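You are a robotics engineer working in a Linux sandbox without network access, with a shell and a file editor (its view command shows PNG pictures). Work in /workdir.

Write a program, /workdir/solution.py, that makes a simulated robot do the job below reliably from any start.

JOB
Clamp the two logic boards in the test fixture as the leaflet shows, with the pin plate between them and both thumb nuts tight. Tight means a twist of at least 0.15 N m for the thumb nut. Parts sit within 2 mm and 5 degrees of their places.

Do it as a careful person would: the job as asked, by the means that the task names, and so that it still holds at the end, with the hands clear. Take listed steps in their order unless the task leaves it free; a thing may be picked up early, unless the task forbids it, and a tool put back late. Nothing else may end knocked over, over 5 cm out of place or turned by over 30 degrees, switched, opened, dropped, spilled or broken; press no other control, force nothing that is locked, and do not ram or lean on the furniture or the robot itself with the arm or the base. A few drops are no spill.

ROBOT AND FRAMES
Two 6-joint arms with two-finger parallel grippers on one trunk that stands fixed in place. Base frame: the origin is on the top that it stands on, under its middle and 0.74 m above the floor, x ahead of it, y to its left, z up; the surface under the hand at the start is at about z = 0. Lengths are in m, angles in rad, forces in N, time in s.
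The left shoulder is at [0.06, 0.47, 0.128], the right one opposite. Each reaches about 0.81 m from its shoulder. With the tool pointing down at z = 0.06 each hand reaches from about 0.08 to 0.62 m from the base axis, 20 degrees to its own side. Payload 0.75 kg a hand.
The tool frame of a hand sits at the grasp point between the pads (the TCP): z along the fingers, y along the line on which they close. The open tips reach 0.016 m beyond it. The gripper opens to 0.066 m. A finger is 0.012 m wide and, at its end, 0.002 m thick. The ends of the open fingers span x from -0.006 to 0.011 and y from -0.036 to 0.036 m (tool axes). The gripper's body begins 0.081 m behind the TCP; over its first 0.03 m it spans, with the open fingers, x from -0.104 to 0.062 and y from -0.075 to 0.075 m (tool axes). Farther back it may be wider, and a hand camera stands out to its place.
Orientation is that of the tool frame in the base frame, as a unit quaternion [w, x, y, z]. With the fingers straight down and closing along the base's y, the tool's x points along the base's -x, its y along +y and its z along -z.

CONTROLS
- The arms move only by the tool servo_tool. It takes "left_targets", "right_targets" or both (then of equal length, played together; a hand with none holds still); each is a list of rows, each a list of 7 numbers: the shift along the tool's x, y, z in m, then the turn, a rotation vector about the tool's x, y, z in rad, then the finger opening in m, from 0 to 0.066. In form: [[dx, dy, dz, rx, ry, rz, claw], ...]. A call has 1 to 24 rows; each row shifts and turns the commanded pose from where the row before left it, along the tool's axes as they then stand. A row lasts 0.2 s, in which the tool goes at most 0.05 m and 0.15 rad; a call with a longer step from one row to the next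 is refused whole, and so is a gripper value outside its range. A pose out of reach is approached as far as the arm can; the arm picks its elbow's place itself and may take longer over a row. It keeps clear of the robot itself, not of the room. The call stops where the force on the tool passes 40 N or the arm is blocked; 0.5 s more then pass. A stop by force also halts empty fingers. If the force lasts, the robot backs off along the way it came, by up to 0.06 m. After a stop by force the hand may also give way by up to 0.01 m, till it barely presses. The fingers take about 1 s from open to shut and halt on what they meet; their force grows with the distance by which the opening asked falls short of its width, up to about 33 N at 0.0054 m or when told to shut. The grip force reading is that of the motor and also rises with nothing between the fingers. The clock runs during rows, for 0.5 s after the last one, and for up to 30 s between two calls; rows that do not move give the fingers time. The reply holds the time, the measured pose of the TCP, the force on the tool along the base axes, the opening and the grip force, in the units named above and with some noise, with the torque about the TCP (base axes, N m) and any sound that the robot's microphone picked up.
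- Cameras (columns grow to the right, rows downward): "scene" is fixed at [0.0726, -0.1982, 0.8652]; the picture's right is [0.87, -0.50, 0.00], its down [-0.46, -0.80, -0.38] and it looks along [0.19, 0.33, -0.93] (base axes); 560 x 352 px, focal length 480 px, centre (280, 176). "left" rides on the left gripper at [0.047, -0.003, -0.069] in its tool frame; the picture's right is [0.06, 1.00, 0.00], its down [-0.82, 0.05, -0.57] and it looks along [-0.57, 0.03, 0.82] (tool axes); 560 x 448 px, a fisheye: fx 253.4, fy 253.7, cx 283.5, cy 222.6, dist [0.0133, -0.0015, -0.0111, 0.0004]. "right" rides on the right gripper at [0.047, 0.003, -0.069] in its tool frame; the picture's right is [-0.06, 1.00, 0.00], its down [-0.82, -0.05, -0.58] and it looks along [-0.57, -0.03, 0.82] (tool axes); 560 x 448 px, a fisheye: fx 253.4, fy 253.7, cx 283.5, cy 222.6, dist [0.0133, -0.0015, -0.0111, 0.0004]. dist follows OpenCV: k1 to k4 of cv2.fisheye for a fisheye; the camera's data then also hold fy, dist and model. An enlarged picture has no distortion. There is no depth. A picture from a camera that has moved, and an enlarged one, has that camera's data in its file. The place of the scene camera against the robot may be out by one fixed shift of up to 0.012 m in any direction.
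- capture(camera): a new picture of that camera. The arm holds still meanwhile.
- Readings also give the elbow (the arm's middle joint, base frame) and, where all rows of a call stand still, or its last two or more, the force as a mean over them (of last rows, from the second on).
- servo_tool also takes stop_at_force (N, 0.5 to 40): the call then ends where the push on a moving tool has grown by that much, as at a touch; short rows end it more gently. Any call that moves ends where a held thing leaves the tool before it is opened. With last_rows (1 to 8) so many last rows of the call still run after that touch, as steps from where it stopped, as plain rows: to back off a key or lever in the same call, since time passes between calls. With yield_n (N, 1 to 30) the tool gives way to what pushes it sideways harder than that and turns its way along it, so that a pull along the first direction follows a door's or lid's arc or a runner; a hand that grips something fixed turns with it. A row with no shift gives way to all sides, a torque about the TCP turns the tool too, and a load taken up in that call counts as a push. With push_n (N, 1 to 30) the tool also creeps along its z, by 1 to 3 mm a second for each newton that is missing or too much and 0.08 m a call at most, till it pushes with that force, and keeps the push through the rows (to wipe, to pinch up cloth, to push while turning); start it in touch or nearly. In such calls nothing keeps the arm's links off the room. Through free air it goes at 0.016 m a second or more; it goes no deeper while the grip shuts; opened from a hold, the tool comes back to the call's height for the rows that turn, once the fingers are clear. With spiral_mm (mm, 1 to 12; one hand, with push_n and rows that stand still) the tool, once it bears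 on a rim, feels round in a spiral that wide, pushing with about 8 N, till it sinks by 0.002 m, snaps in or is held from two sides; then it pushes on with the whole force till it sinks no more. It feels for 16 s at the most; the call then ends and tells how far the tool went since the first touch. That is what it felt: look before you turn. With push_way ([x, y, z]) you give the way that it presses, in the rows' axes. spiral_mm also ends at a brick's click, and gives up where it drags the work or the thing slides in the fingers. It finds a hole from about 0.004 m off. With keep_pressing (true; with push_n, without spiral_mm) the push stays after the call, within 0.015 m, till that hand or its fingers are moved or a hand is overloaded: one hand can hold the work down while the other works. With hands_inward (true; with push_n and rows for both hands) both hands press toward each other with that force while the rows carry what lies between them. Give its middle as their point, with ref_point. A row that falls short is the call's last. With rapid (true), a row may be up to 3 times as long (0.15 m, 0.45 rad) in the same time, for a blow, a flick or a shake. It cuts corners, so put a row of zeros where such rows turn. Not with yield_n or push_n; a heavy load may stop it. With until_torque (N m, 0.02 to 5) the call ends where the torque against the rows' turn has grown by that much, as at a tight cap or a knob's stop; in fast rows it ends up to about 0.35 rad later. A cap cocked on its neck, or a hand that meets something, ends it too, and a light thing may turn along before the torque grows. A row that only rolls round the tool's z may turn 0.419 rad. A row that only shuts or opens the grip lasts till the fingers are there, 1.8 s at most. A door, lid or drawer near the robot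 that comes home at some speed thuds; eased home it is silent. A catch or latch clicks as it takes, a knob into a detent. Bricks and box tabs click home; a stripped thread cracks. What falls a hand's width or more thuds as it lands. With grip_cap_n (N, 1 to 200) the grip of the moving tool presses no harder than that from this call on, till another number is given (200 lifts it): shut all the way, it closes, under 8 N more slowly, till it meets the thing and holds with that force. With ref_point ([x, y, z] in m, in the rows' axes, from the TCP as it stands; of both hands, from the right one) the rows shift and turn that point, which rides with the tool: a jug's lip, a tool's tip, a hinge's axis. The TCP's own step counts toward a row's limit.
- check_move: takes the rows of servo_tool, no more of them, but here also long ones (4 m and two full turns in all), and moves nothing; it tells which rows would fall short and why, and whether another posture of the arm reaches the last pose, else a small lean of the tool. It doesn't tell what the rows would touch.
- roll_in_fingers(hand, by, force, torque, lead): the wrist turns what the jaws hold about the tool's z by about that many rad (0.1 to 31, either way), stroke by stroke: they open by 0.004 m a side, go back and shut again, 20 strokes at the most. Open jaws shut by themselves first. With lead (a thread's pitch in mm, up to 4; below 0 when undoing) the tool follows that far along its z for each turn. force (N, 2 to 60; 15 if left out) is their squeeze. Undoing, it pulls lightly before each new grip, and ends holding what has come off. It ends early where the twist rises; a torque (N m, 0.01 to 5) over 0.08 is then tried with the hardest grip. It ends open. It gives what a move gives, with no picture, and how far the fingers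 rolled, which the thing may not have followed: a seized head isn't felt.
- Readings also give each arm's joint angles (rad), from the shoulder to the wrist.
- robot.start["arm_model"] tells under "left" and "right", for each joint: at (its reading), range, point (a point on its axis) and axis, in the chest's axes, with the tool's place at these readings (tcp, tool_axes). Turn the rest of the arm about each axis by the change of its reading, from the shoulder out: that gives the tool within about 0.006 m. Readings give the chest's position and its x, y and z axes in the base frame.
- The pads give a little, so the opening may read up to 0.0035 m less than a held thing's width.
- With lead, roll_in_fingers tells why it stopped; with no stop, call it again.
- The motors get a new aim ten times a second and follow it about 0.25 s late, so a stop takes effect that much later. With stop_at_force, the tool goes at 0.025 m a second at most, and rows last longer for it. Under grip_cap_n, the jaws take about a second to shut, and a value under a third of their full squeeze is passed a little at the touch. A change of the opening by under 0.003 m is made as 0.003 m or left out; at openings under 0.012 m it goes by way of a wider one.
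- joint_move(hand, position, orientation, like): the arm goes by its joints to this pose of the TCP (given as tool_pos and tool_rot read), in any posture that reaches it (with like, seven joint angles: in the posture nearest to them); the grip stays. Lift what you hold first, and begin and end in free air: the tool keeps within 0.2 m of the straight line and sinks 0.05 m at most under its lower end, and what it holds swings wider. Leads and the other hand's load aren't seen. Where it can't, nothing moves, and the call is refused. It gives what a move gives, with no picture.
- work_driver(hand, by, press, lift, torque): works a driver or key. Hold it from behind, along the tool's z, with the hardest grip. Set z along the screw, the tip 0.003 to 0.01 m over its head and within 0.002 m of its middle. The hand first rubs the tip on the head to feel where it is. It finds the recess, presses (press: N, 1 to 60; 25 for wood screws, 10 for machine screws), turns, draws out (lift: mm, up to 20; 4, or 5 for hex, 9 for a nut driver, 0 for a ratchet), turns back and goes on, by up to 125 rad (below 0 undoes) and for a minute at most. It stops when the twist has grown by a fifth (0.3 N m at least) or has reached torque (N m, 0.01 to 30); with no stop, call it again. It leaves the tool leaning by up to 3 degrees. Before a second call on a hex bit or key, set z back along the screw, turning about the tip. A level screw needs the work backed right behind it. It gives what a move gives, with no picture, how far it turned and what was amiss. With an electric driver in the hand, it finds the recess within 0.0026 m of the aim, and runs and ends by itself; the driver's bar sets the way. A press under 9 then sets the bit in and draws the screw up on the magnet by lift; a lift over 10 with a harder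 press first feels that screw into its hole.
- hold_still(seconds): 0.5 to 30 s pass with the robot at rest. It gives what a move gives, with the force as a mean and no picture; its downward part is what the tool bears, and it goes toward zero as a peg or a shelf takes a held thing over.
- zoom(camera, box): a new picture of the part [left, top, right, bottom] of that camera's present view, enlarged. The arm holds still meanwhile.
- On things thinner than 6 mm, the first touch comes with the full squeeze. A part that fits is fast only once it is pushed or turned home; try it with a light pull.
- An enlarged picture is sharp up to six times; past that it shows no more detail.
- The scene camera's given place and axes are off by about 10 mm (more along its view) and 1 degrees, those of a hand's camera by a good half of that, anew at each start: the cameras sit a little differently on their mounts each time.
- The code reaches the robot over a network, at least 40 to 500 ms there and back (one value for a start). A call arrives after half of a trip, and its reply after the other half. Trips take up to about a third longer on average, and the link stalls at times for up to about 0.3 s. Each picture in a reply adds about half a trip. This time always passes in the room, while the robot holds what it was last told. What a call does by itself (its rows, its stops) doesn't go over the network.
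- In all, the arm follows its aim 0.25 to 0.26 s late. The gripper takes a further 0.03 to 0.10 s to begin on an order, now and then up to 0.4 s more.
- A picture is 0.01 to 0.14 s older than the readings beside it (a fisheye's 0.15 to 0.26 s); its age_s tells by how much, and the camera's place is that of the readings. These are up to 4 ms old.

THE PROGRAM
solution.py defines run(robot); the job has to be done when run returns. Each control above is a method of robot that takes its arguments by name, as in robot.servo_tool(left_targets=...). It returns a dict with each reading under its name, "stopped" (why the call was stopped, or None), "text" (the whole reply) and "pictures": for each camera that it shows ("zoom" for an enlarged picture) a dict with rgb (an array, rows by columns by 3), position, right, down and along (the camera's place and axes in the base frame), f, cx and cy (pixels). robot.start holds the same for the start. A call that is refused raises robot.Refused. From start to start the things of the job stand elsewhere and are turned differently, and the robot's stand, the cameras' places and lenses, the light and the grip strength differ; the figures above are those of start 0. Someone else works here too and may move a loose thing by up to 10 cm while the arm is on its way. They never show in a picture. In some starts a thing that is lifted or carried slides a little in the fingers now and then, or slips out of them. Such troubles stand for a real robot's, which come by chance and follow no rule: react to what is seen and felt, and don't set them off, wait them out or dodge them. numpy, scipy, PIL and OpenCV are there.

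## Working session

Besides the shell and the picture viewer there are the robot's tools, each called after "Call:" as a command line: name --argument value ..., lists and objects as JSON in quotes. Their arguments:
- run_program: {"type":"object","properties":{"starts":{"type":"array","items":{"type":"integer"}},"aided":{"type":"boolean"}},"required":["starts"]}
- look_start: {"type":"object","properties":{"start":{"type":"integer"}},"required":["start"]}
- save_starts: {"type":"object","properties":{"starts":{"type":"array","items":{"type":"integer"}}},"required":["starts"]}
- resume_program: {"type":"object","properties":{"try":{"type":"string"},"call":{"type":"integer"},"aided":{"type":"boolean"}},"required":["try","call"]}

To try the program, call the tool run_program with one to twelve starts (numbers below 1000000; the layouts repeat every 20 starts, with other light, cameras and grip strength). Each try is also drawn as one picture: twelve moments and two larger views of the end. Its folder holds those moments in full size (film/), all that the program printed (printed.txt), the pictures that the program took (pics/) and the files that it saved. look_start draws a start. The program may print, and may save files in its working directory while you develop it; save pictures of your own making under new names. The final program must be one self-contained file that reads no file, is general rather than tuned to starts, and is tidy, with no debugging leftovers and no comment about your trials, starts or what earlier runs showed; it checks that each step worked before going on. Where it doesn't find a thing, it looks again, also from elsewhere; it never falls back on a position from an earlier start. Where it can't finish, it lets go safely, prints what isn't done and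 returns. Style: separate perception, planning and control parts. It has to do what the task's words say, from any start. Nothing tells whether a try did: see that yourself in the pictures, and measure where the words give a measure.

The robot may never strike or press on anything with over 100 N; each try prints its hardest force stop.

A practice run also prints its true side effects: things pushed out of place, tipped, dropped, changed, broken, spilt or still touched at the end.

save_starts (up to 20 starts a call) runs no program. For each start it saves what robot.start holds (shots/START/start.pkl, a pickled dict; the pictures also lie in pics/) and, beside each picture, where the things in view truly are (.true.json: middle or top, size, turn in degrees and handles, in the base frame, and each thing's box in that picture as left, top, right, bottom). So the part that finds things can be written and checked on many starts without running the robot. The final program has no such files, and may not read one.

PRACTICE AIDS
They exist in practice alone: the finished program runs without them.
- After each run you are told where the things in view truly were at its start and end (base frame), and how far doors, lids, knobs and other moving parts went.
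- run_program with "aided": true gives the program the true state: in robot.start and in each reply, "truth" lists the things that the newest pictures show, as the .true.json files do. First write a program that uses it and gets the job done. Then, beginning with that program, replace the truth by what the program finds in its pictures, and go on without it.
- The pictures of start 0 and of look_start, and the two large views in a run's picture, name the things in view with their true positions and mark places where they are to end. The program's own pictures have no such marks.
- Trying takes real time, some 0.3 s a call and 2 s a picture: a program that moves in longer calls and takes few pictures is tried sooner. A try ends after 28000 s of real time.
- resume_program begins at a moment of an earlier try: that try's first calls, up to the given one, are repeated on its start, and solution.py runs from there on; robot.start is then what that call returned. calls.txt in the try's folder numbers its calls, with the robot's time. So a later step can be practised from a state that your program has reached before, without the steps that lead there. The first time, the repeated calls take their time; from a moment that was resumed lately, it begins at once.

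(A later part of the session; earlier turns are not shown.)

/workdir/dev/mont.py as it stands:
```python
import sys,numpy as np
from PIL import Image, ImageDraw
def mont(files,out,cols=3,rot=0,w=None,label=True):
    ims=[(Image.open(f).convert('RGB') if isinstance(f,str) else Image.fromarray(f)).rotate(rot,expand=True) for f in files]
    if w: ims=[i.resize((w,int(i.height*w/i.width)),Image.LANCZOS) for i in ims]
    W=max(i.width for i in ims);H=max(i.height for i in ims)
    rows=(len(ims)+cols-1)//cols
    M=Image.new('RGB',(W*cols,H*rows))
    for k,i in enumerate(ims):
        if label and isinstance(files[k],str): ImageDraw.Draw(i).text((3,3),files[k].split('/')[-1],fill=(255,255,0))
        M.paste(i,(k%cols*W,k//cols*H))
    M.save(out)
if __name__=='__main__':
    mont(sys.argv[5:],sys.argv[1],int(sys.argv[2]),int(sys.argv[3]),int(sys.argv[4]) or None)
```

View /workdir/runs/005_start1/film.png

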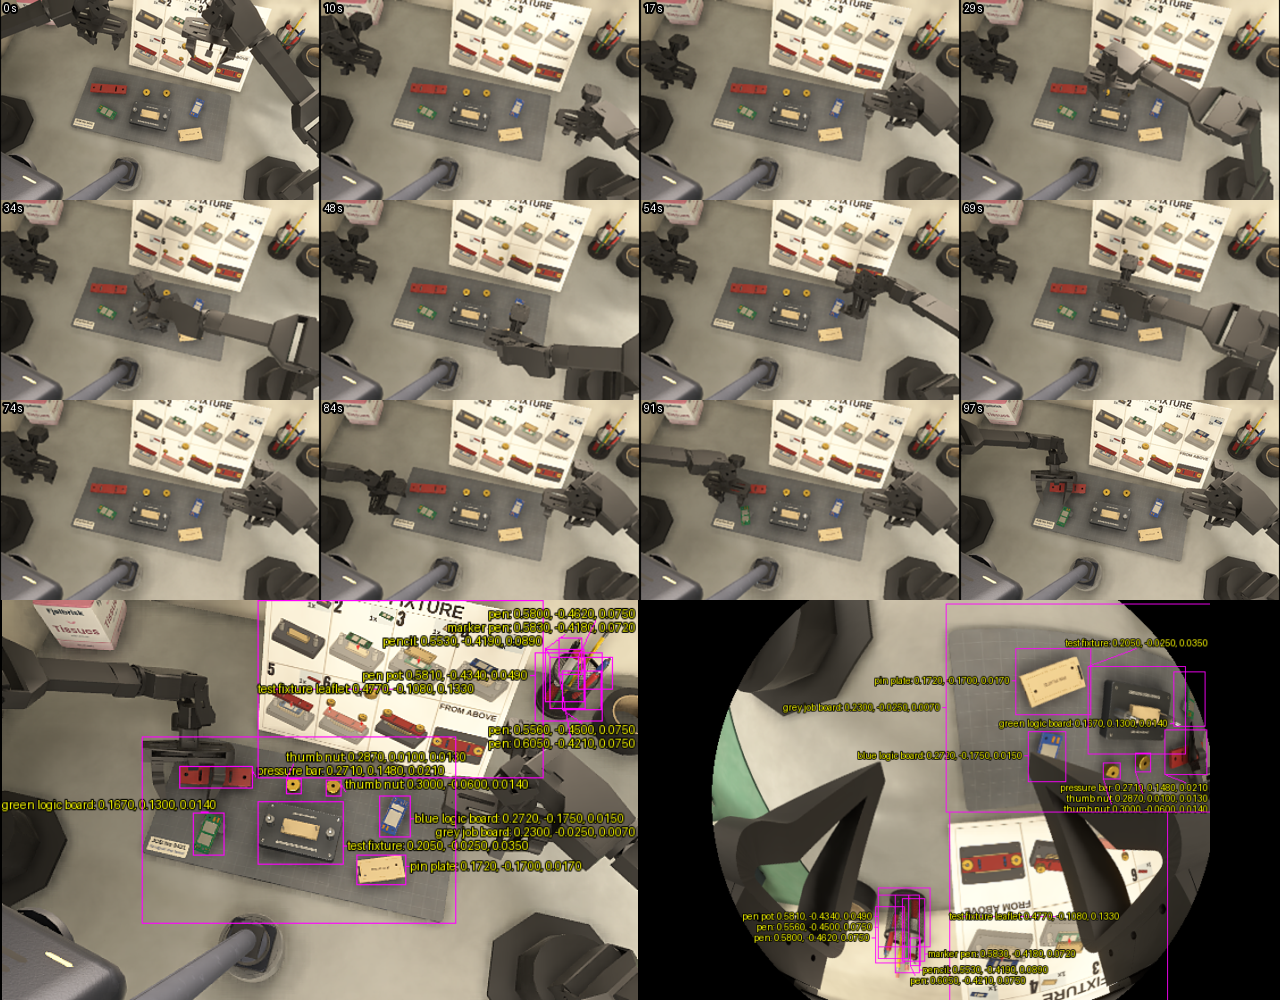

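```bash
cd /workdir; grep stopped runs/005_start1/printed.txt | head -2; python3 -c "
import pickle,sys
sys.path.insert(0,'dev')
from mont import mont
log=pickle.load(open('runs/005_start1/log.pkl','rb'))
for i,(t,h,r,p) in enumerate(log[:14]): print(i,t,h,p['rgb'].shape,p['f'],r[h+'_grip_width'],r[h+'_joint angles'])
mont([log[i][3]['rgb'] for i in (0,2,4,1,3,5)],'pics/a.png',3)
"
```

```text
left cmd [0.2 0.3 0.2] err mm [ 6.4 -9.9 -0.8] rot err deg [0.57 0.23 0.11] F [-0.9, 1.3, -1.9] stop stopped in row 6 (left hand): the arm was blocked (upper arm on something outside); the commanded pose is now the measured one []
left cmd [0.2 0.3 0.2] err mm [ 14.3  32.1 -74.3] rot err deg [0.69 0.46 2.64] F [0.2, 0.7, -0.9] stop stopped in row 4 (left hand): the arm was blocked (upper arm on something outside); the commanded pose is now the measured one []
0 fing0.066 right (448, 560, 3) 253.4 0.066 [0.658, -0.471, 0.0, 2.536, 0.002, 1.07, 0.653]
1 fing0.066 right (560, 560, 3) 447.1 0.066 [0.658, -0.471, 0.0, 2.536, 0.002, 1.07, 0.653]
2 fing0.03 right (448, 560, 3) 253.4 0.0299 [0.658, -0.468, 0.0, 2.536, 0.002, 1.07, 0.653]
3 fing0.03 right (560, 560, 3) 447.1 0.0299 [0.658, -0.468, 0.0, 2.536, 0.002, 1.07, 0.653]
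4 fing0.0 right (448, 560, 3) 253.4 0.0 [0.663, -0.468, 0.0, 2.538, 0.0, 1.07, 0.658]
5 fing0.0 right (560, 560, 3) 447.1 0.0 [0.663, -0.468, 0.0, 2.538, 0.0, 1.07, 0.658]
6 fing0.066 left (448, 560, 3) 253.4 0.066 [0.702, -0.433, 0.0, 2.494, -0.002, 1.082, 0.703]
7 fing0.066 left (560, 560, 3) 447.1 0.066 [0.702, -0.433, 0.0, 2.494, -0.002, 1.082, 0.703]
8 fing0.03 left (448, 560, 3) 253.4 0.0299 [0.695, -0.433, 0.0, 2.496, 0.002, 1.082, 0.693]
9 fing0.03 left (560, 560, 3) 447.1 0.0299 [0.695, -0.433, 0.0, 2.496, 0.002, 1.082, 0.693]
10 fing0.0 left (448, 560, 3) 253.4 0.0 [0.695, -0.435, 0.0, 2.496, 0.002, 1.082, 0.693]
11 fing0.0 left (560, 560, 3) 447.1 0.0 [0.695, -0.435, 0.0, 2.496, 0.002, 1.082, 0.693]
12 fix right (448, 560, 3) 253.4 0.066 [1.131, 0.51, 0.0, 1.236, 0.171, 1.494, 1.101]
13 fix right (560, 560, 3) 526.1 0.066 [1.131, 0.51, 0.0, 1.236, 0.171, 1.494, 1.101]
```

View /workdir/pics/a.png

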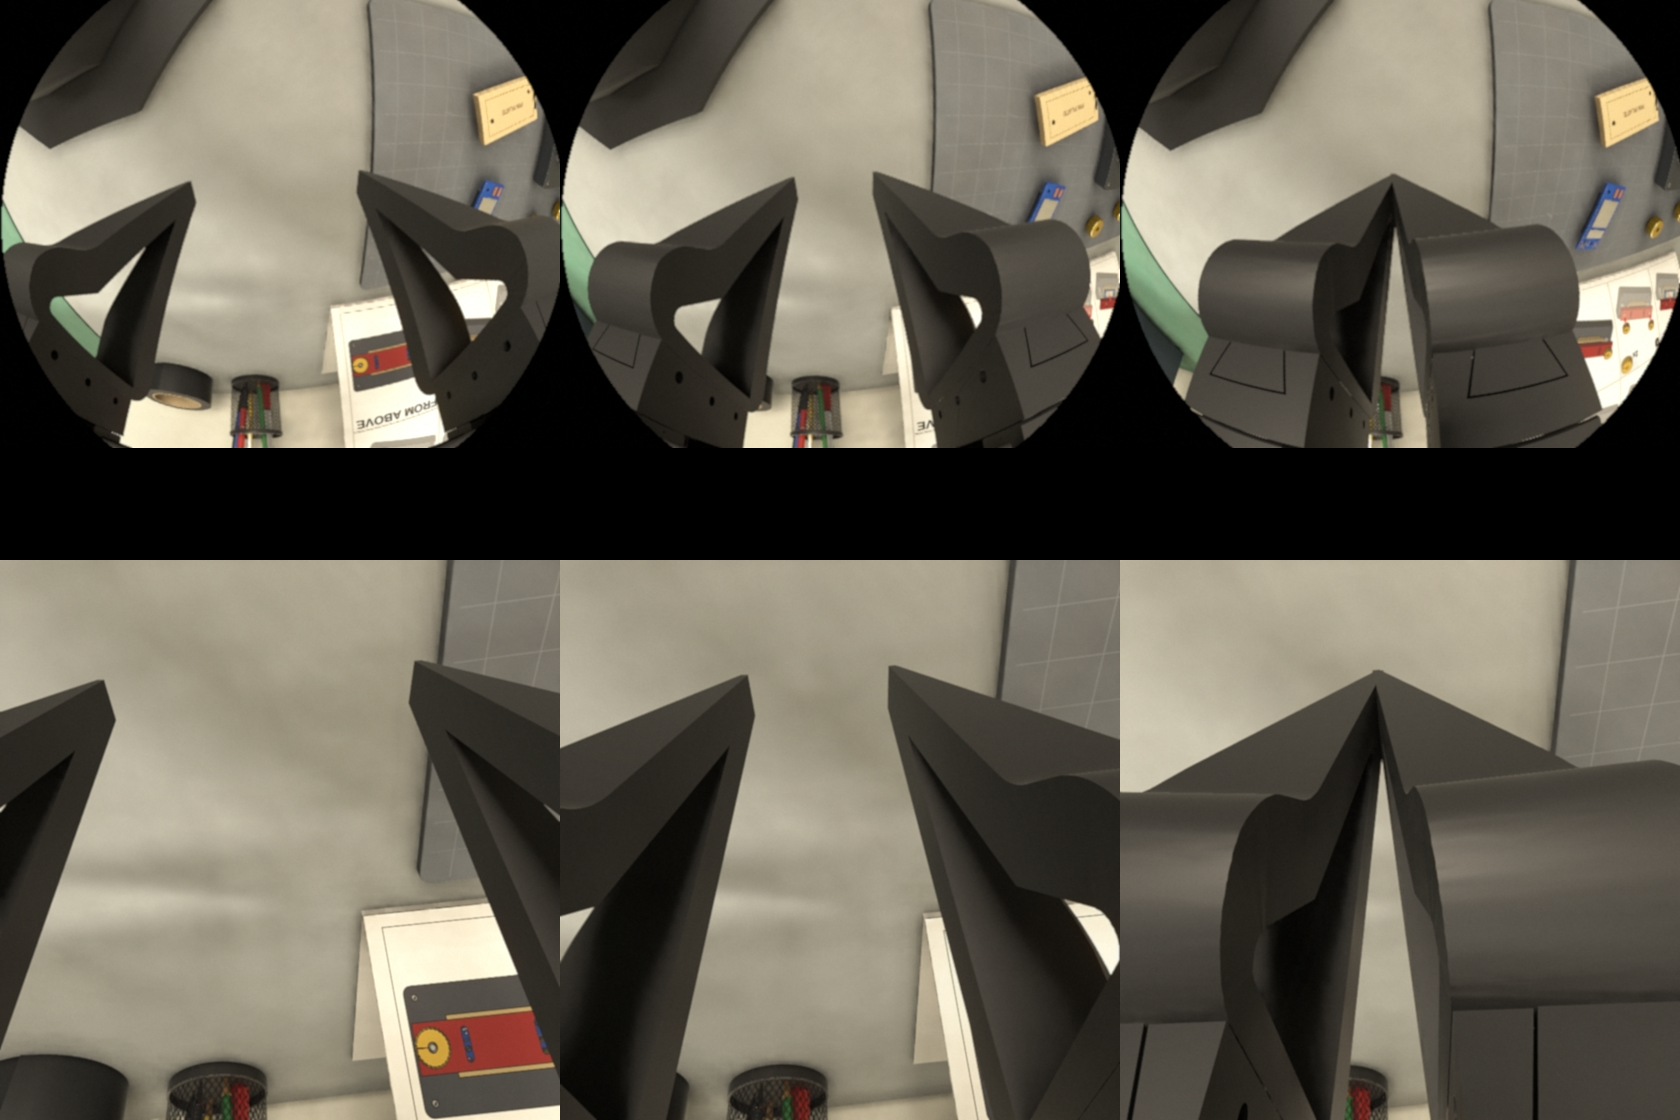

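```bash
cd /workdir; python3 -c "
import pickle,sys
sys.path.insert(0,'dev')
from mont import mont
log=pickle.load(open('runs/005_start1/log.pkl','rb'))
print([(i,l[0]) for i,l in enumerate(log) if i%2])
mont([log[i][3]['rgb'] for i in range(13,25,2)],'pics/a.png',3)
"
```

```text
[(1, 'fing0.066'), (3, 'fing0.03'), (5, 'fing0.0'), (7, 'fing0.066'), (9, 'fing0.03'), (11, 'fing0.0'), (13, 'fix'), (15, 'fix'), (17, 'fix'), (19, 'fix'), (21, 'fix'), (23, 'fix'), (25, 'plate'), (27, 'plate'), (29, 'plate'), (31, 'blue'), (33, 'blue'), (35, 'blue'), (37, 'nut'), (39, 'nut'), (41, 'nut'), (43, 'fix'), (45, 'fix'), (47, 'fix'), (49, 'green'), (51, 'green'), (53, 'green'), (55, 'bar'), (57, 'bar'), (59, 'bar')]
```

View /workdir/pics/a.png

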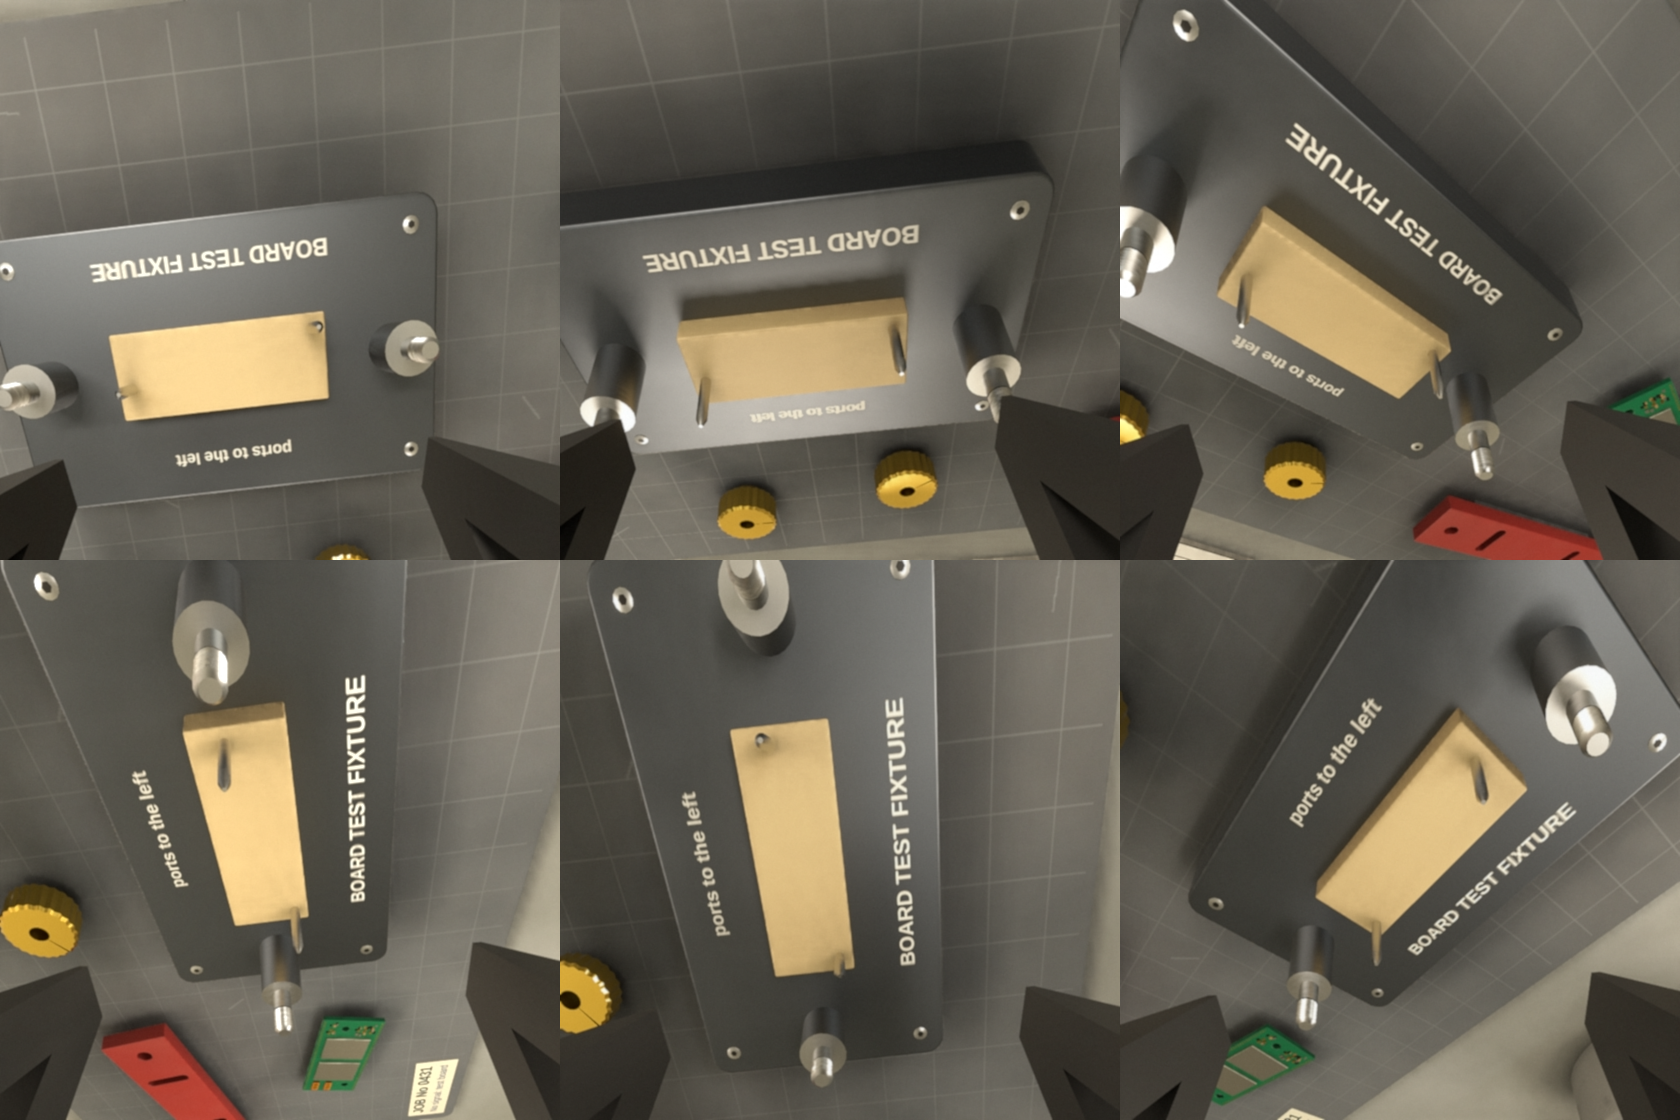

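```bash
cd /workdir; python3 -c "
import pickle,sys
sys.path.insert(0,'dev')
from mont import mont
mont([pickle.load(open(f'shots/{i}/start.pkl','rb'))['pictures'][('left','right')[i%2]]['rgb'][:230] for i in range(20)],'pics/a.png',4,w=480)
"
```

```text
(no output)
```

View /workdir/pics/a.png

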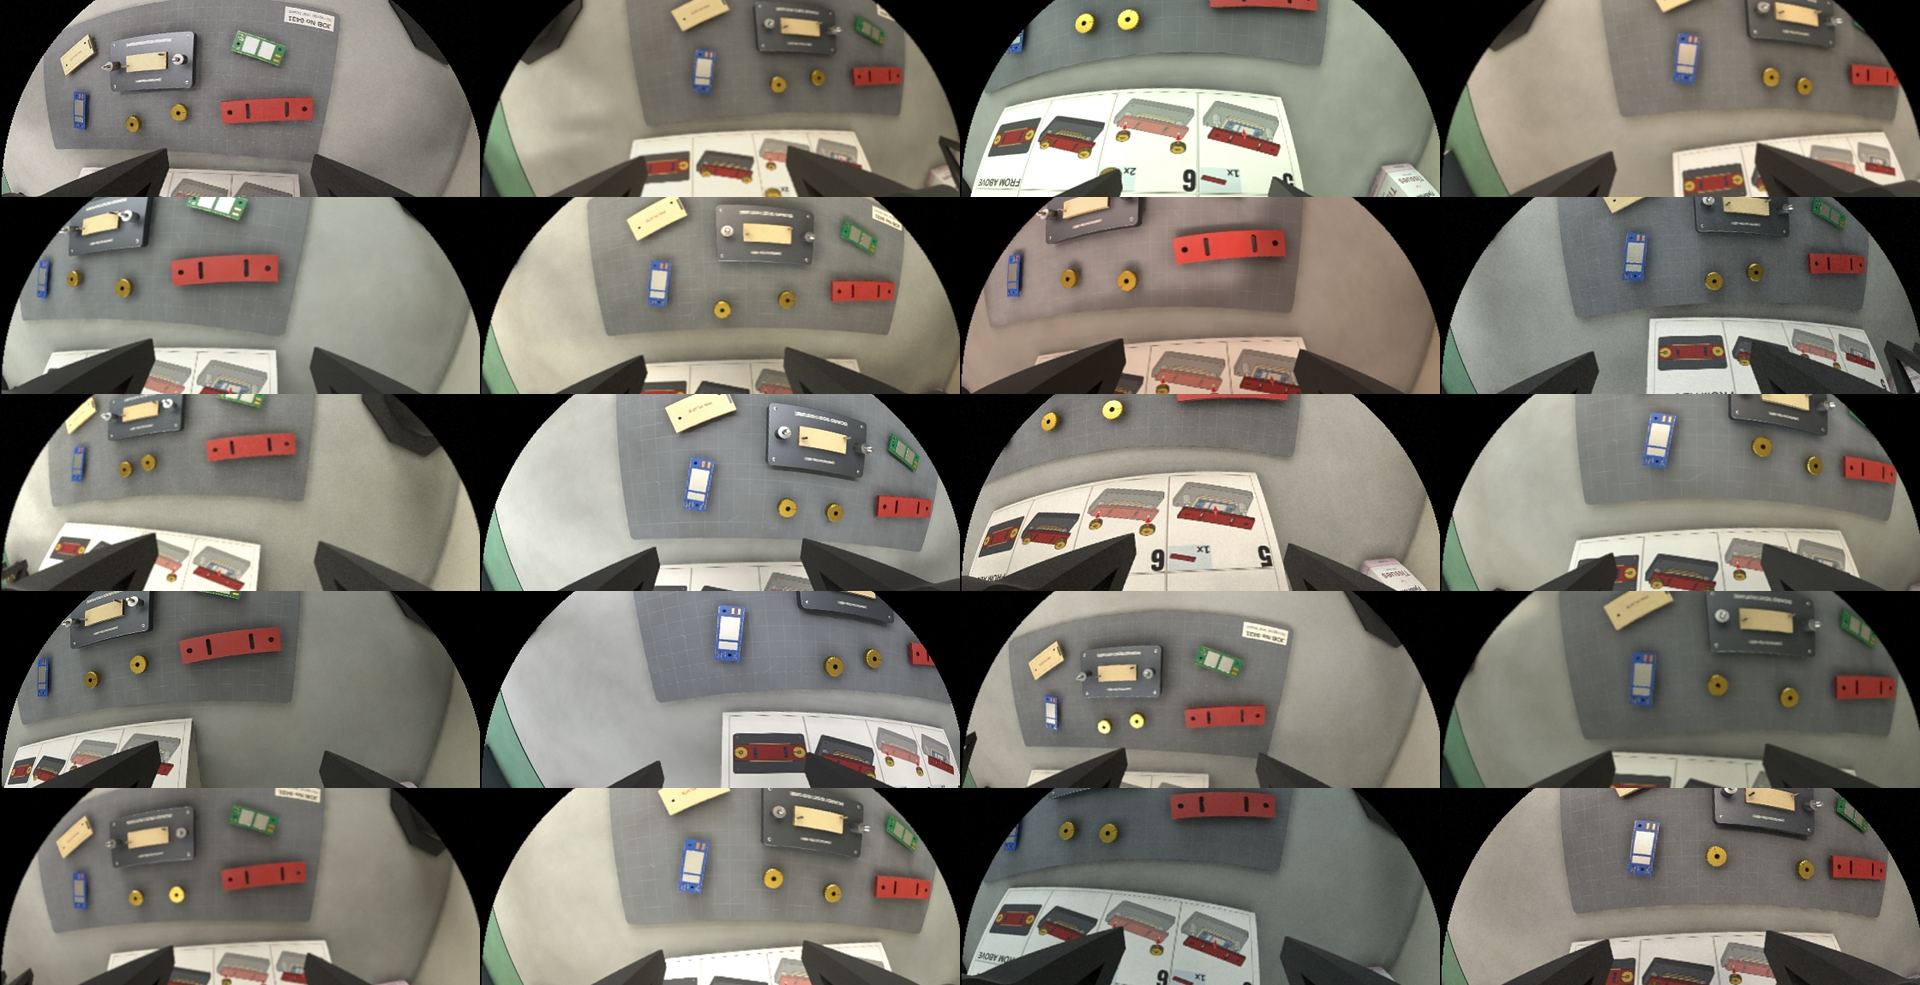

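```bash
mkdir -p /workdir/src; cd /workdir; cat > dev/core.py <<'EOF'
import numpy as np, cv2, pickle, json
from scipy.spatial.transform import Rotation
from scipy.optimize import least_squares
from PIL import Image
def rot(v): return Rotation.from_rotvec(v).as_matrix()
def rotvec(R): return Rotation.from_matrix(R).as_rotvec()
def pose(R=np.eye(3),p=(0,0,0)):
    T=np.eye(4);T[:3,:3]=R;T[:3,3]=p;return T
def inv(T): return pose(T[:3,:3].T,-T[:3,:3].T@T[:3,3])
def apply(T,P): return np.asarray(P)@T[:3,:3].T+T[:3,3]
def twist(x): return pose(rot(x[3:]),x[:3])
def flat(x,y,z,yaw): return pose(rot([0,0,yaw]),(x,y,z))
def toolpose(r,h):
    q=r[h+'_tool_rot'];return pose(Rotation.from_quat([q[1],q[2],q[3],q[0]]).as_matrix(),r[h+'_tool_pos'])
class View:
    def __init__(s,p):
        s.rgb=p['rgb'].astype(np.float32);s.f=np.array([p['f'],p.get('fy',p['f'])]);s.c=np.array([p['cx'],p['cy']])
        s.dist=p['dist'] if p.get('model')=='fisheye' else None
        U,_,Vt=np.linalg.svd(np.column_stack([p['right'],p['down'],p['along']]))
        s.pose=pose(U@Vt,p['position'])
    def project(s,P):
        P=np.asarray(P,float)
        if s.dist is None: return P[...,:2]/P[...,2:]*s.f+s.c-0.5
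        r=np.hypot(P[...,0],P[...,1])+1e-12;t=np.arctan2(r,P[...,2])
        d=t*(1+sum(k*t**(2*i+2) for i,k in enumerate(s.dist)))
        return P[...,:2]*(d/r)[...,None]*s.f+s.c-0.5
def load(run,name):
    p=json.load(open(f'runs/{run}/pics/{name}.json'));p['rgb']=np.array(Image.open(f'runs/{run}/pics/{name}.png').convert('RGB'));return p
def sample(img,uv): return cv2.remap(img,uv[...,0].astype(np.float32),uv[...,1].astype(np.float32),cv2.INTER_CUBIC,borderMode=cv2.BORDER_REPLICATE)
def rectify(v,T,w,h,z=0,res=1e-4):
    x,y=np.meshgrid(np.arange(-w/2,w/2+res/2,res),np.arange(h/2,-h/2-res/2,-res))
    return np.clip(sample(v.rgb,v.project(apply(T,np.dstack([x,y,x*0+z])))),0,255).astype(np.uint8)
def draw(v,uv,scale=2,col=(255,0,255),img=None):
    if img is None: img=cv2.resize(np.clip(v.rgb,0,255).astype(np.uint8),None,fx=scale,fy=scale,interpolation=cv2.INTER_CUBIC)
    for p in uv:
        if np.all(np.abs(p)<1e4): cv2.circle(img,tuple(int(round(((c+.5)*scale-.5)*16)) for c in p),14,col,-1,cv2.LINE_AA,4)
    return img
EOF
cat > dev/ba0.py <<'EOF'
import sys;sys.path.insert(0,'dev')
from core import *
from mont import mont
log=pickle.load(open('runs/005_start1/log.pkl','rb'))
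obs={13:dict(Smm=(410,224),Spm=(6,271),Smp=(410,449),Bmm=(324,311),Bpm=(110,336),Bpp=(126,421),Bmp=(328,398),Pm=(319,326),Pp=(119,395),Tm=(429,350),Cm=(411,348),Cp=(28,391)),
15:dict(Smm=(459,210),Spp=(82,440),Smp=(421,406),Bmm=(346,316),Bpm=(119,341),Bmp=(345,382),Pm=(341,373),Pp=(140,424),Cm=(433,375),Cp=(48,409)),
17:dict(Spm=(65,25),Smm=(434,334),Smp=(296,447),Bpp=(97,296),Bmp=(279,398),Pp=(121,326),Pm=(321,397),Tm=(364,472),Cm=(357,435),Tp=(8,288)),
19:dict(Spp=(46,26),Smp=(196,409),Smm=(366,389),Bpp=(183,171),Bmp=(235,365),Bmm=(307,356),Pp=(224,229),Pm=(298,391),Tp=(209,131),Cp=(211,82),Tm=(283,466)),
21:dict(Spp=(62,39),Spm=(339,7),Smp=(173,492),Smm=(360,472),Bpp=(171,169),Bpm=(268,159),Bmp=(216,416),Bmm=(294,408),Pp=(200,179),Pm=(278,414),Tm=(261,519),Cm=(263,494),Tp=(182,5)),
23:dict(Spm=(538,182),Smp=(96,343),Smm=(257,432),Bpm=(405,230),Bmp=(196,336),Pp=(364,242),Pm=(256,404),Tp=(477,184),Cp=(460,143),Tm=(186,462),Cm=(189,425))}
names=['sx','sy','sz','bx','by','bz','pmx','pmy','ppx','ppy','pz','tx','cz']
x0=np.array([58,32,17,31,13,24,-27,-7,27,4,42,52,40.])
def pt(n,g):
    g=dict(zip(names,g));s=[1 if c=='p' else -1 for c in n[1:]]
    if n[0]=='S':return [s[0]*g['sx'],s[1]*g['sy'],g['sz']]
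    if n[0]=='B':return [s[0]*g['bx'],s[1]*g['by'],g['bz']]
    if n[0]=='P':return [g['p'+n[1]+'x'],g['p'+n[1]+'y'],g['pz']]
    if n[0]=='T':return [s[0]*g['tx'],0,58]
    if n[0]=='C':return [s[0]*g['tx'],0,g['cz']]
V={i:View(log[i][3]) for i in obs};F=flat(.205,-.025,.006,-np.pi/2)
def poses(x): return {i:inv(V[i].pose)@F@twist(x[13+6*k:19+6*k]) for k,i in enumerate(obs)}
def res(x):
    T=poses(x);r=[]
    for i,o in obs.items():
        r+=list((V[i].project(apply(T[i],np.array([pt(n,x[:13]) for n in o])/1000))-np.array(list(o.values()))).ravel())
    return np.r_[r,(x[11]-52)*10]
s=least_squares(res,np.r_[x0,np.zeros(36)],loss='soft_l1')
print(dict(zip(names,s.x[:13].round(2))),np.abs(s.fun).mean(),np.abs(s.fun).max())
T=poses(s.x)
for i in T:
    W=F@inv(T[i]);print(i,((W[:3,3]-V[i].pose[:3,3])*1000).round(1),np.degrees(rotvec(W[:3,:3]@V[i].pose[:3,:3].T)).round(1))
pickle.dump(T,open('dev/fixposes.pkl','wb'))
mont([rectify(V[i],T[i],.15,.09,s.x[2]/1000,2e-4) for i in (13,21)],'pics/a.png',2)
EOF
python3 dev/ba0.py
```

```text
{'sx': np.float64(57.89), 'sy': np.float64(32.0), 'sz': np.float64(22.1), 'bx': np.float64(30.75), 'by': np.float64(11.75), 'bz': np.float64(29.48), 'pmx': np.float64(-26.92), 'pmy': np.float64(-8.01), 'ppx': np.float64(27.21), 'ppy': np.float64(2.96), 'pz': np.float64(47.45), 'tx': np.float64(52.0), 'cz': np.float64(42.37)} 0.641256661506374 3.617626822916918
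13 [-0.7  6.5  9.9] [ 3.6  1.8 -3. ]
15 [-5.6  8.8  9.7] [ 3.3  3.  -2. ]
17 [-7.7  4.3  6.9] [ 3.9  3.2 -2. ]
19 [-7.8  2.6  7.1] [ 2.7  2.1 -2.9]
21 [-7.2  3.7  5.9] [ 2.4  2.3 -2.5]
23 [-3.5 -0.8  6.6] [ 2.   1.9 -3.2]
```

View /workdir/pics/a.png

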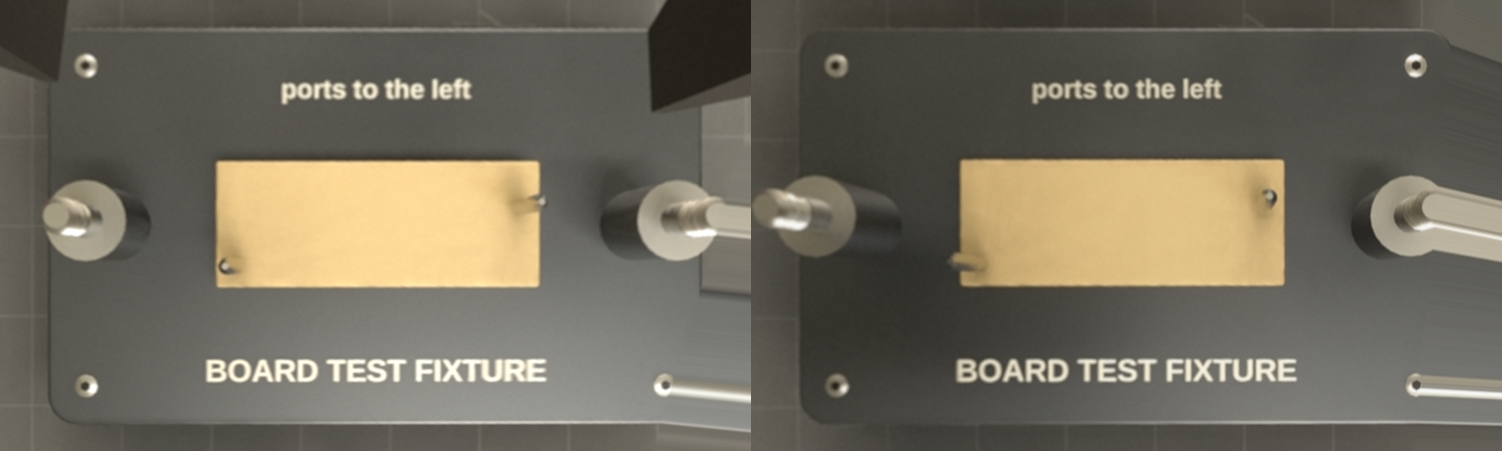

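```bash
cd /workdir; cat >> dev/core.py <<'EOF'
def line_edge(a,b,out,n):
    a,b=np.array(a,float),np.array(b,float);t=((np.arange(n)+.5)/n)[:,None]
    d=(b-a)/np.linalg.norm(b-a)
    return np.stack([a+t*(b-a),np.tile(d,(n,1)),np.tile(out,(n,1))],1)
def rect_edge(x0,x1,y0,y1,z,sign=1,n=12,m=0.8):
    return np.vstack([line_edge((x0+m,y0,z),(x1-m,y0,z),(0,-sign,0),n),line_edge((x0+m,y1,z),(x1-m,y1,z),(0,sign,0),n),
       line_edge((x0,y0+m,z),(x0,y1-m,z),(-sign,0,0),n),line_edge((x1,y0+m,z),(x1,y1-m,z),(sign,0,0),n)])
def circle_edge(x,y,z,r,sign=1,n=16):
    a=np.arange(n)*2*np.pi/n;o=np.column_stack([np.cos(a),np.sin(a),0*a])
    return np.stack([(x,y,z)+r*o,o[:,[1,0,2]]*(-1,1,0),sign*o],1)
def flank_edge(x,y,z0,z1,r,eye,sign=1,n=6):
    d=eye[:2]-(x,y);a=np.arctan2(d[1],d[0]);b=np.arccos(min(r/np.hypot(*d),1));E=[]
    for s in(-1,1):
        o=np.array([np.cos(a+s*b),np.sin(a+s*b),0]);E.append(line_edge((x,y,z0)+r*o,(x,y,z1)+r*o,sign*o,n))
    return np.vstack(E)
def search(v,img,T,E,reach,signed=True):
    P=E[:,0]/1000;uv=v.project(apply(T,P))
    t=v.project(apply(T,P+1e-4*E[:,1]))-uv;o=v.project(apply(T,P+1e-4*E[:,2]))-uv
    n=np.column_stack([t[:,1],-t[:,0]]);n/=np.linalg.norm(n,axis=1)[:,None]+1e-12;n*=np.sign((n*o).sum(1))[:,None]
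    s=np.arange(-reach-1,reach+1.01,.5);tt=n[:,::-1]*(1,-1)
    prof=sum(sample(img,uv[:,None]+s[None,:,None]*n[:,None]+k*tt[:,None]) for k in(-1,0,1))/3
    g=(prof[:,:-2]-prof[:,2:]);g=g if signed else np.abs(g);s=s[1:-1]
    k=np.argmax(g[:,1:-1],1)+1;i=np.arange(len(k));a,b,c=g[i,k-1],g[i,k],g[i,k+1]
    ok=(b>=a)&(b>=c)&(uv>3).all(1)&(uv<np.array(img.shape[::-1])-4).all(1)
    d=s[k]+.25*(a-c)/np.minimum(a-2*b+c,-1e-6)
    return uv+n*np.where(ok,d,0)[:,None],n,b*ok
def chan(v,w,sig=0.8):
    rgb=v.rgb;px=rgb[::4,::4].reshape(-1,3);l=px.mean(1);px=px[(l>50)&(l<220)]
    gain=np.median(px.mean(1)[:,None]/np.maximum(px,1),0)
    return cv2.GaussianBlur((rgb*gain)@np.array(w,np.float32),(0,0),sig).astype(np.float32)
def bundle(views,Ts,model,g0,fixed=(),reaches=(5,3,2,2),show=None):
    names=[k for k in g0 if k not in fixed];g=dict(g0);Ts=list(Ts)
    for reach in reaches:
        M=[]
        eyes=[inv(T)[:3,3]*1000 for T in Ts]
        for v,T,eye in zip(views,Ts,eyes):
            m=[search(v,chan(v,w),T,E,reach,sg)+(np.full(len(E),thr),) for E,w,sg,thr in model(g,eye)]
            uv,n,b,thr=[np.concatenate(a) for a in zip(*m)];M.append((uv,n,b>thr))
        def res(x):
            gg=dict(g,**dict(zip(names,x)));r=[]
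            for k,(v,T,eye,(uv,n,ok)) in enumerate(zip(views,Ts,eyes,M)):
                P=np.vstack([e[0][:,0] for e in model(gg,eye)])/1000
                r.append(((v.project(apply(T@twist(x[len(names)+6*k:][:6]/1000),P))-uv)*n).sum(1)[ok])
            return np.concatenate(r+[0.02*(x[:len(names)]-[g0[k] for k in names])])
        s=least_squares(res,np.r_[[g[k] for k in names],np.zeros(6*len(Ts))],loss='cauchy',f_scale=.4,max_nfev=12,x_scale=1.0)
        g.update(zip(names,s.x));Ts=[T@twist(s.x[len(names)+6*k:][:6]/1000) for k,T in enumerate(Ts)]
    print({k:round(float(g[k]),2) for k in g},'median px',np.median(np.abs(s.fun)).round(3),len(s.fun))
    if show:
        from mont import mont
        mont([draw(v,v.project(apply(T,np.vstack([e[0][:,0] for e in model(g,inv(T)[:3,3]*1000)])/1000)),1.5) for v,T in zip(views,Ts)][:show],'pics/a.png',2)
    return g,Ts
EOF
cat > dev/ba1.py <<'EOF'
import sys;sys.path.insert(0,'dev')
from core import *
log=pickle.load(open('runs/005_start1/log.pkl','rb'))
T=pickle.load(open('dev/fixposes.pkl','rb'))
views=[View(log[i][3]) for i in T];Ts=list(T.values())
LUM=(1/3,1/3,1/3);BEIGE=(.7,.3,-1)
def model(g,eye):
    blk=rect_edge(-g['bx'],g['bx'],-g['by'],g['by'],g['bz'])
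    blk=blk[((eye-blk[:,0])*blk[:,2]).sum(1)<0]
    scr=np.vstack([circle_edge(a*g['sx'],b*g['sy'],g['sz'],g['sr']) for a in(-1,1) for b in(-1,1)])
    sock=np.vstack([circle_edge(a*g['sx'],b*g['sy'],g['kz'],g['kr'],-1,8) for a in(-1,1) for b in(-1,1)])
    sp=np.vstack([circle_edge(a*g['tx'],0,g['cz'],g['cr'],1,32) for a in(-1,1)])
    top=np.vstack([circle_edge(a*g['tx'],0,g['tz'],g['tr'],1,12) for a in(-1,1)])
    fl=np.vstack([flank_edge(a*g['tx'],0,25,40,g['fr'],eye) for a in(-1,1)]+[flank_edge(a*g['tx'],0,51,56,g['ur'],eye) for a in(-1,1)])
    pins=np.vstack([flank_edge(g['pmx'],g['pmy'],32,41,g['pr'],eye,-1),flank_edge(g['ppx'],g['ppy'],32,41,g['pr'],eye,-1)])
    base=rect_edge(-g['ax'],g['ax'],-g['ay'],g['ay'],g['az'],m=8)
    base=base[((eye-base[:,0])*base[:,2]).sum(1)<0]
    return [(blk,BEIGE,True,8),(scr,LUM,True,8),(sock,LUM,True,8),(sp,LUM,False,5),(top,LUM,False,5),(fl,LUM,False,4),(pins,BEIGE,True,5),(base,LUM,False,2)]
g0=dict(bx=31,by=12,bz=29.5,sx=58,sy=32,sz=21.7,sr=2.3,kz=22.5,kr=.9,tx=52,cz=42.4,cr=7,tz=58,tr=2.1,fr=7,ur=3,pmx=-27,pmy=-8,ppx=27,ppy=3,pr=1.5,ax=66,ay=40,az=21.3)
g,Ts=bundle(views,Ts,model,g0,fixed=('tx','tz'),show=4)
pickle.dump(dict(zip(T,Ts)),open('dev/fixposes2.pkl','wb'))
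# text plane height
for z in np.arange(20.5,23.1,.25):
    ims=[cv2.cvtColor(rectify(v,t@pose(p=(0,-.029,0)),.066,.008,z/1000,2e-4),cv2.COLOR_RGB2GRAY).astype(float) for v,t in zip(views,Ts)]
    print(z,np.corrcoef([i.ravel() for i in ims]).mean().round(3),end='; ')
for z in np.arange(-1,8.1,.5):
    ims=[cv2.cvtColor(rectify(v,t@pose(p=(0,-.08,0)),.06,.03,z/1000,2e-4),cv2.COLOR_RGB2GRAY).astype(float) for v,t in zip(views,Ts)]
    ims=[cv2.GaussianBlur(i,(0,0),1)-cv2.GaussianBlur(i,(0,0),5) for i in ims]
    print(z,np.corrcoef([i.ravel() for i in ims]).mean().round(3),end='; ')
EOF
time python3 dev/ba1.py
```

```text
/workdir/dev/core.py:49: RuntimeWarning: invalid value encountered in arccos
  d=eye[:2]-(x,y);a=np.arctan2(d[1],d[0]);b=np.arccos(min(r/np.hypot(*d),1));E=[]
Traceback (most recent call last):
  File "/workdir/dev/ba1.py", line 20, in <module>
    g,Ts=bundle(views,Ts,model,g0,fixed=('tx','tz'),show=4)
         ~~~~~~^^^^^^^^^^^^^^^^^^^^^^^^^^^^^^^^^^^^^^^^^^^^
  File "/workdir/dev/core.py", line 82, in bundle
    s=least_squares(res,np.r_[[g[k] for k in names],np.zeros(6*len(Ts))],loss='cauchy',f_scale=.4,max_nfev=12,x_scale=1.0)
  File "/workdir/dev/core.py", line 80, in res
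    r.append(((v.project(apply(T@twist(x[len(names)+6*k:][:6]/1000),P))-uv)*n).sum(1)[ok])
               ~~~~~~~~~~~~~~~~~~~~~~~~~~~~~~~~~~~~~~~~~~~~~~~~~~~~~~~~^~~
ValueError: operands could not be broadcast together with shapes (304,2) (316,2) 

real	0m0.777s
user	0m0.956s
sys	0m0.076s
```

View /workdir/pics/a.png

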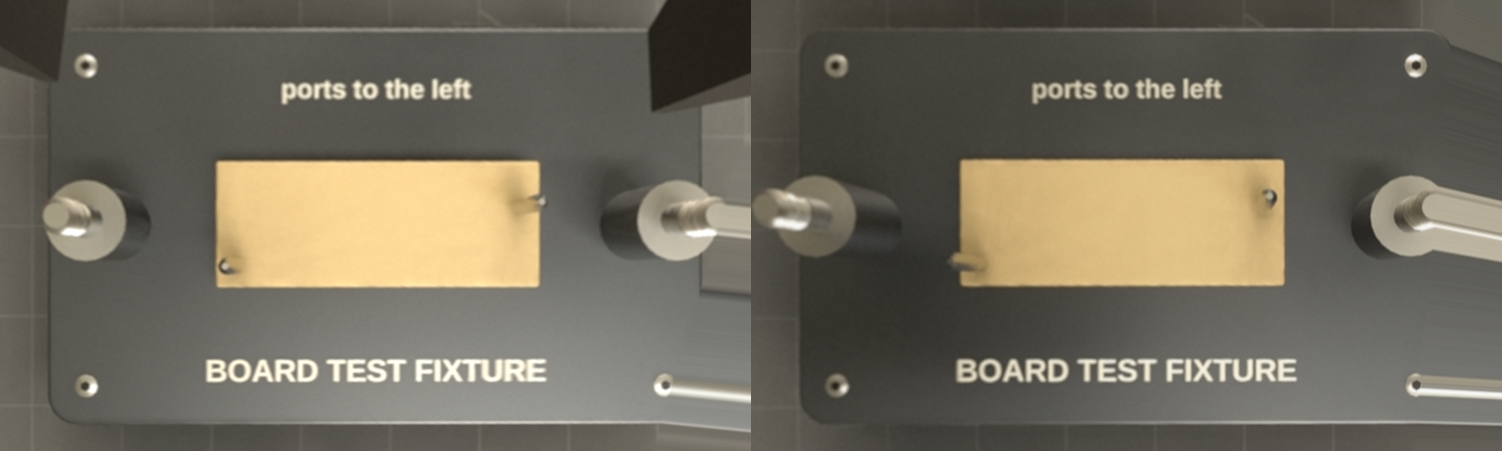

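```bash
cd /workdir; python3 - <<'EOF'
s=open('dev/core.py').read()
s=s.replace("s=least_squares(res,np.r_[[g[k] for k in names],np.zeros(6*len(Ts))],loss='cauchy',f_scale=.4,max_nfev=12,x_scale=1.0)","s=irls(res,np.r_[[g[k] for k in names],np.zeros(6*len(Ts))],max(.4,reach/5))")
s+='''
class _S: pass
def irls(res,x,c,n=2):
    for _ in range(n):
        r=res(x);J=np.column_stack([(res(x+1e-3*e)-r)/1e-3 for e in np.eye(len(x))]);d=np.zeros(len(x))
        for _ in range(8):
            w=1/(1+((r+J@d)/c)**2)**2
            d=-np.linalg.solve((J.T*w)@J+1e-4*np.eye(len(x)),J.T@(w*r))
        x=x+d
    s=_S();s.x=x;s.fun=res(x);return s
def facing(E,eye,sgn):
    o=E[:,2];return E[sgn*(o@eye-0*eye[2]-np.round((E[:,0]*o).sum(1)/8)*8)>0]
'''
open('dev/core.py','w').write(s)
s=open('dev/ba1.py').read()
s=s.replace("blk=blk[((eye-blk[:,0])*blk[:,2]).sum(1)<0]","b0=rect_edge(-31,31,-12,12,0);blk=blk[((eye-b0[:,0])*b0[:,2]).sum(1)<0]").replace("base=base[((eye-base[:,0])*base[:,2]).sum(1)<0]","b0=rect_edge(-66,66,-40,40,0);base=base[((eye-b0[:,0])*b0[:,2]).sum(1)<0]")
open('dev/ba1.py','w').write(s)
EOF
time python3 dev/ba1.py
```

```text
{'bx': 31.07, 'by': 12.13, 'bz': 28.19, 'sx': 58.0, 'sy': 32.02, 'sz': 20.75, 'sr': 2.24, 'kz': 21.06, 'kr': 0.8, 'tx': 52.0, 'cz': 41.94, 'cr': 7.04, 'tz': 58.0, 'tr': 2.02, 'fr': 6.95, 'ur': 2.98, 'pmx': -27.16, 'pmy': -8.45, 'ppx': 27.41, 'ppy': 3.03, 'pr': 1.09, 'ax': 65.45, 'ay': 39.83, 'az': 20.22} median px 0.144 1488
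20.5 0.957; 20.75 0.975; 21.0 0.931; 21.25 0.84; 21.5 0.732; 21.75 0.627; 22.0 0.538; 22.25 0.467; 22.5 0.413; 22.75 0.373; 23.0 0.346; -1.0 0.294; -0.5 0.399; 0.0 0.491; 0.5 0.508; 1.0 0.461; 1.5 0.371; 2.0 0.278; 2.5 0.214; 3.0 0.183; 3.5 0.174; 4.0 0.177; 4.5 0.183; 5.0 0.188; 5.5 0.192; 6.0 0.194; 6.5 0.197; 7.0 0.198; 7.5 0.198; 8.0 0.198; 
real	0m4.658s
user	0m5.577s
sys	0m0.108s
```

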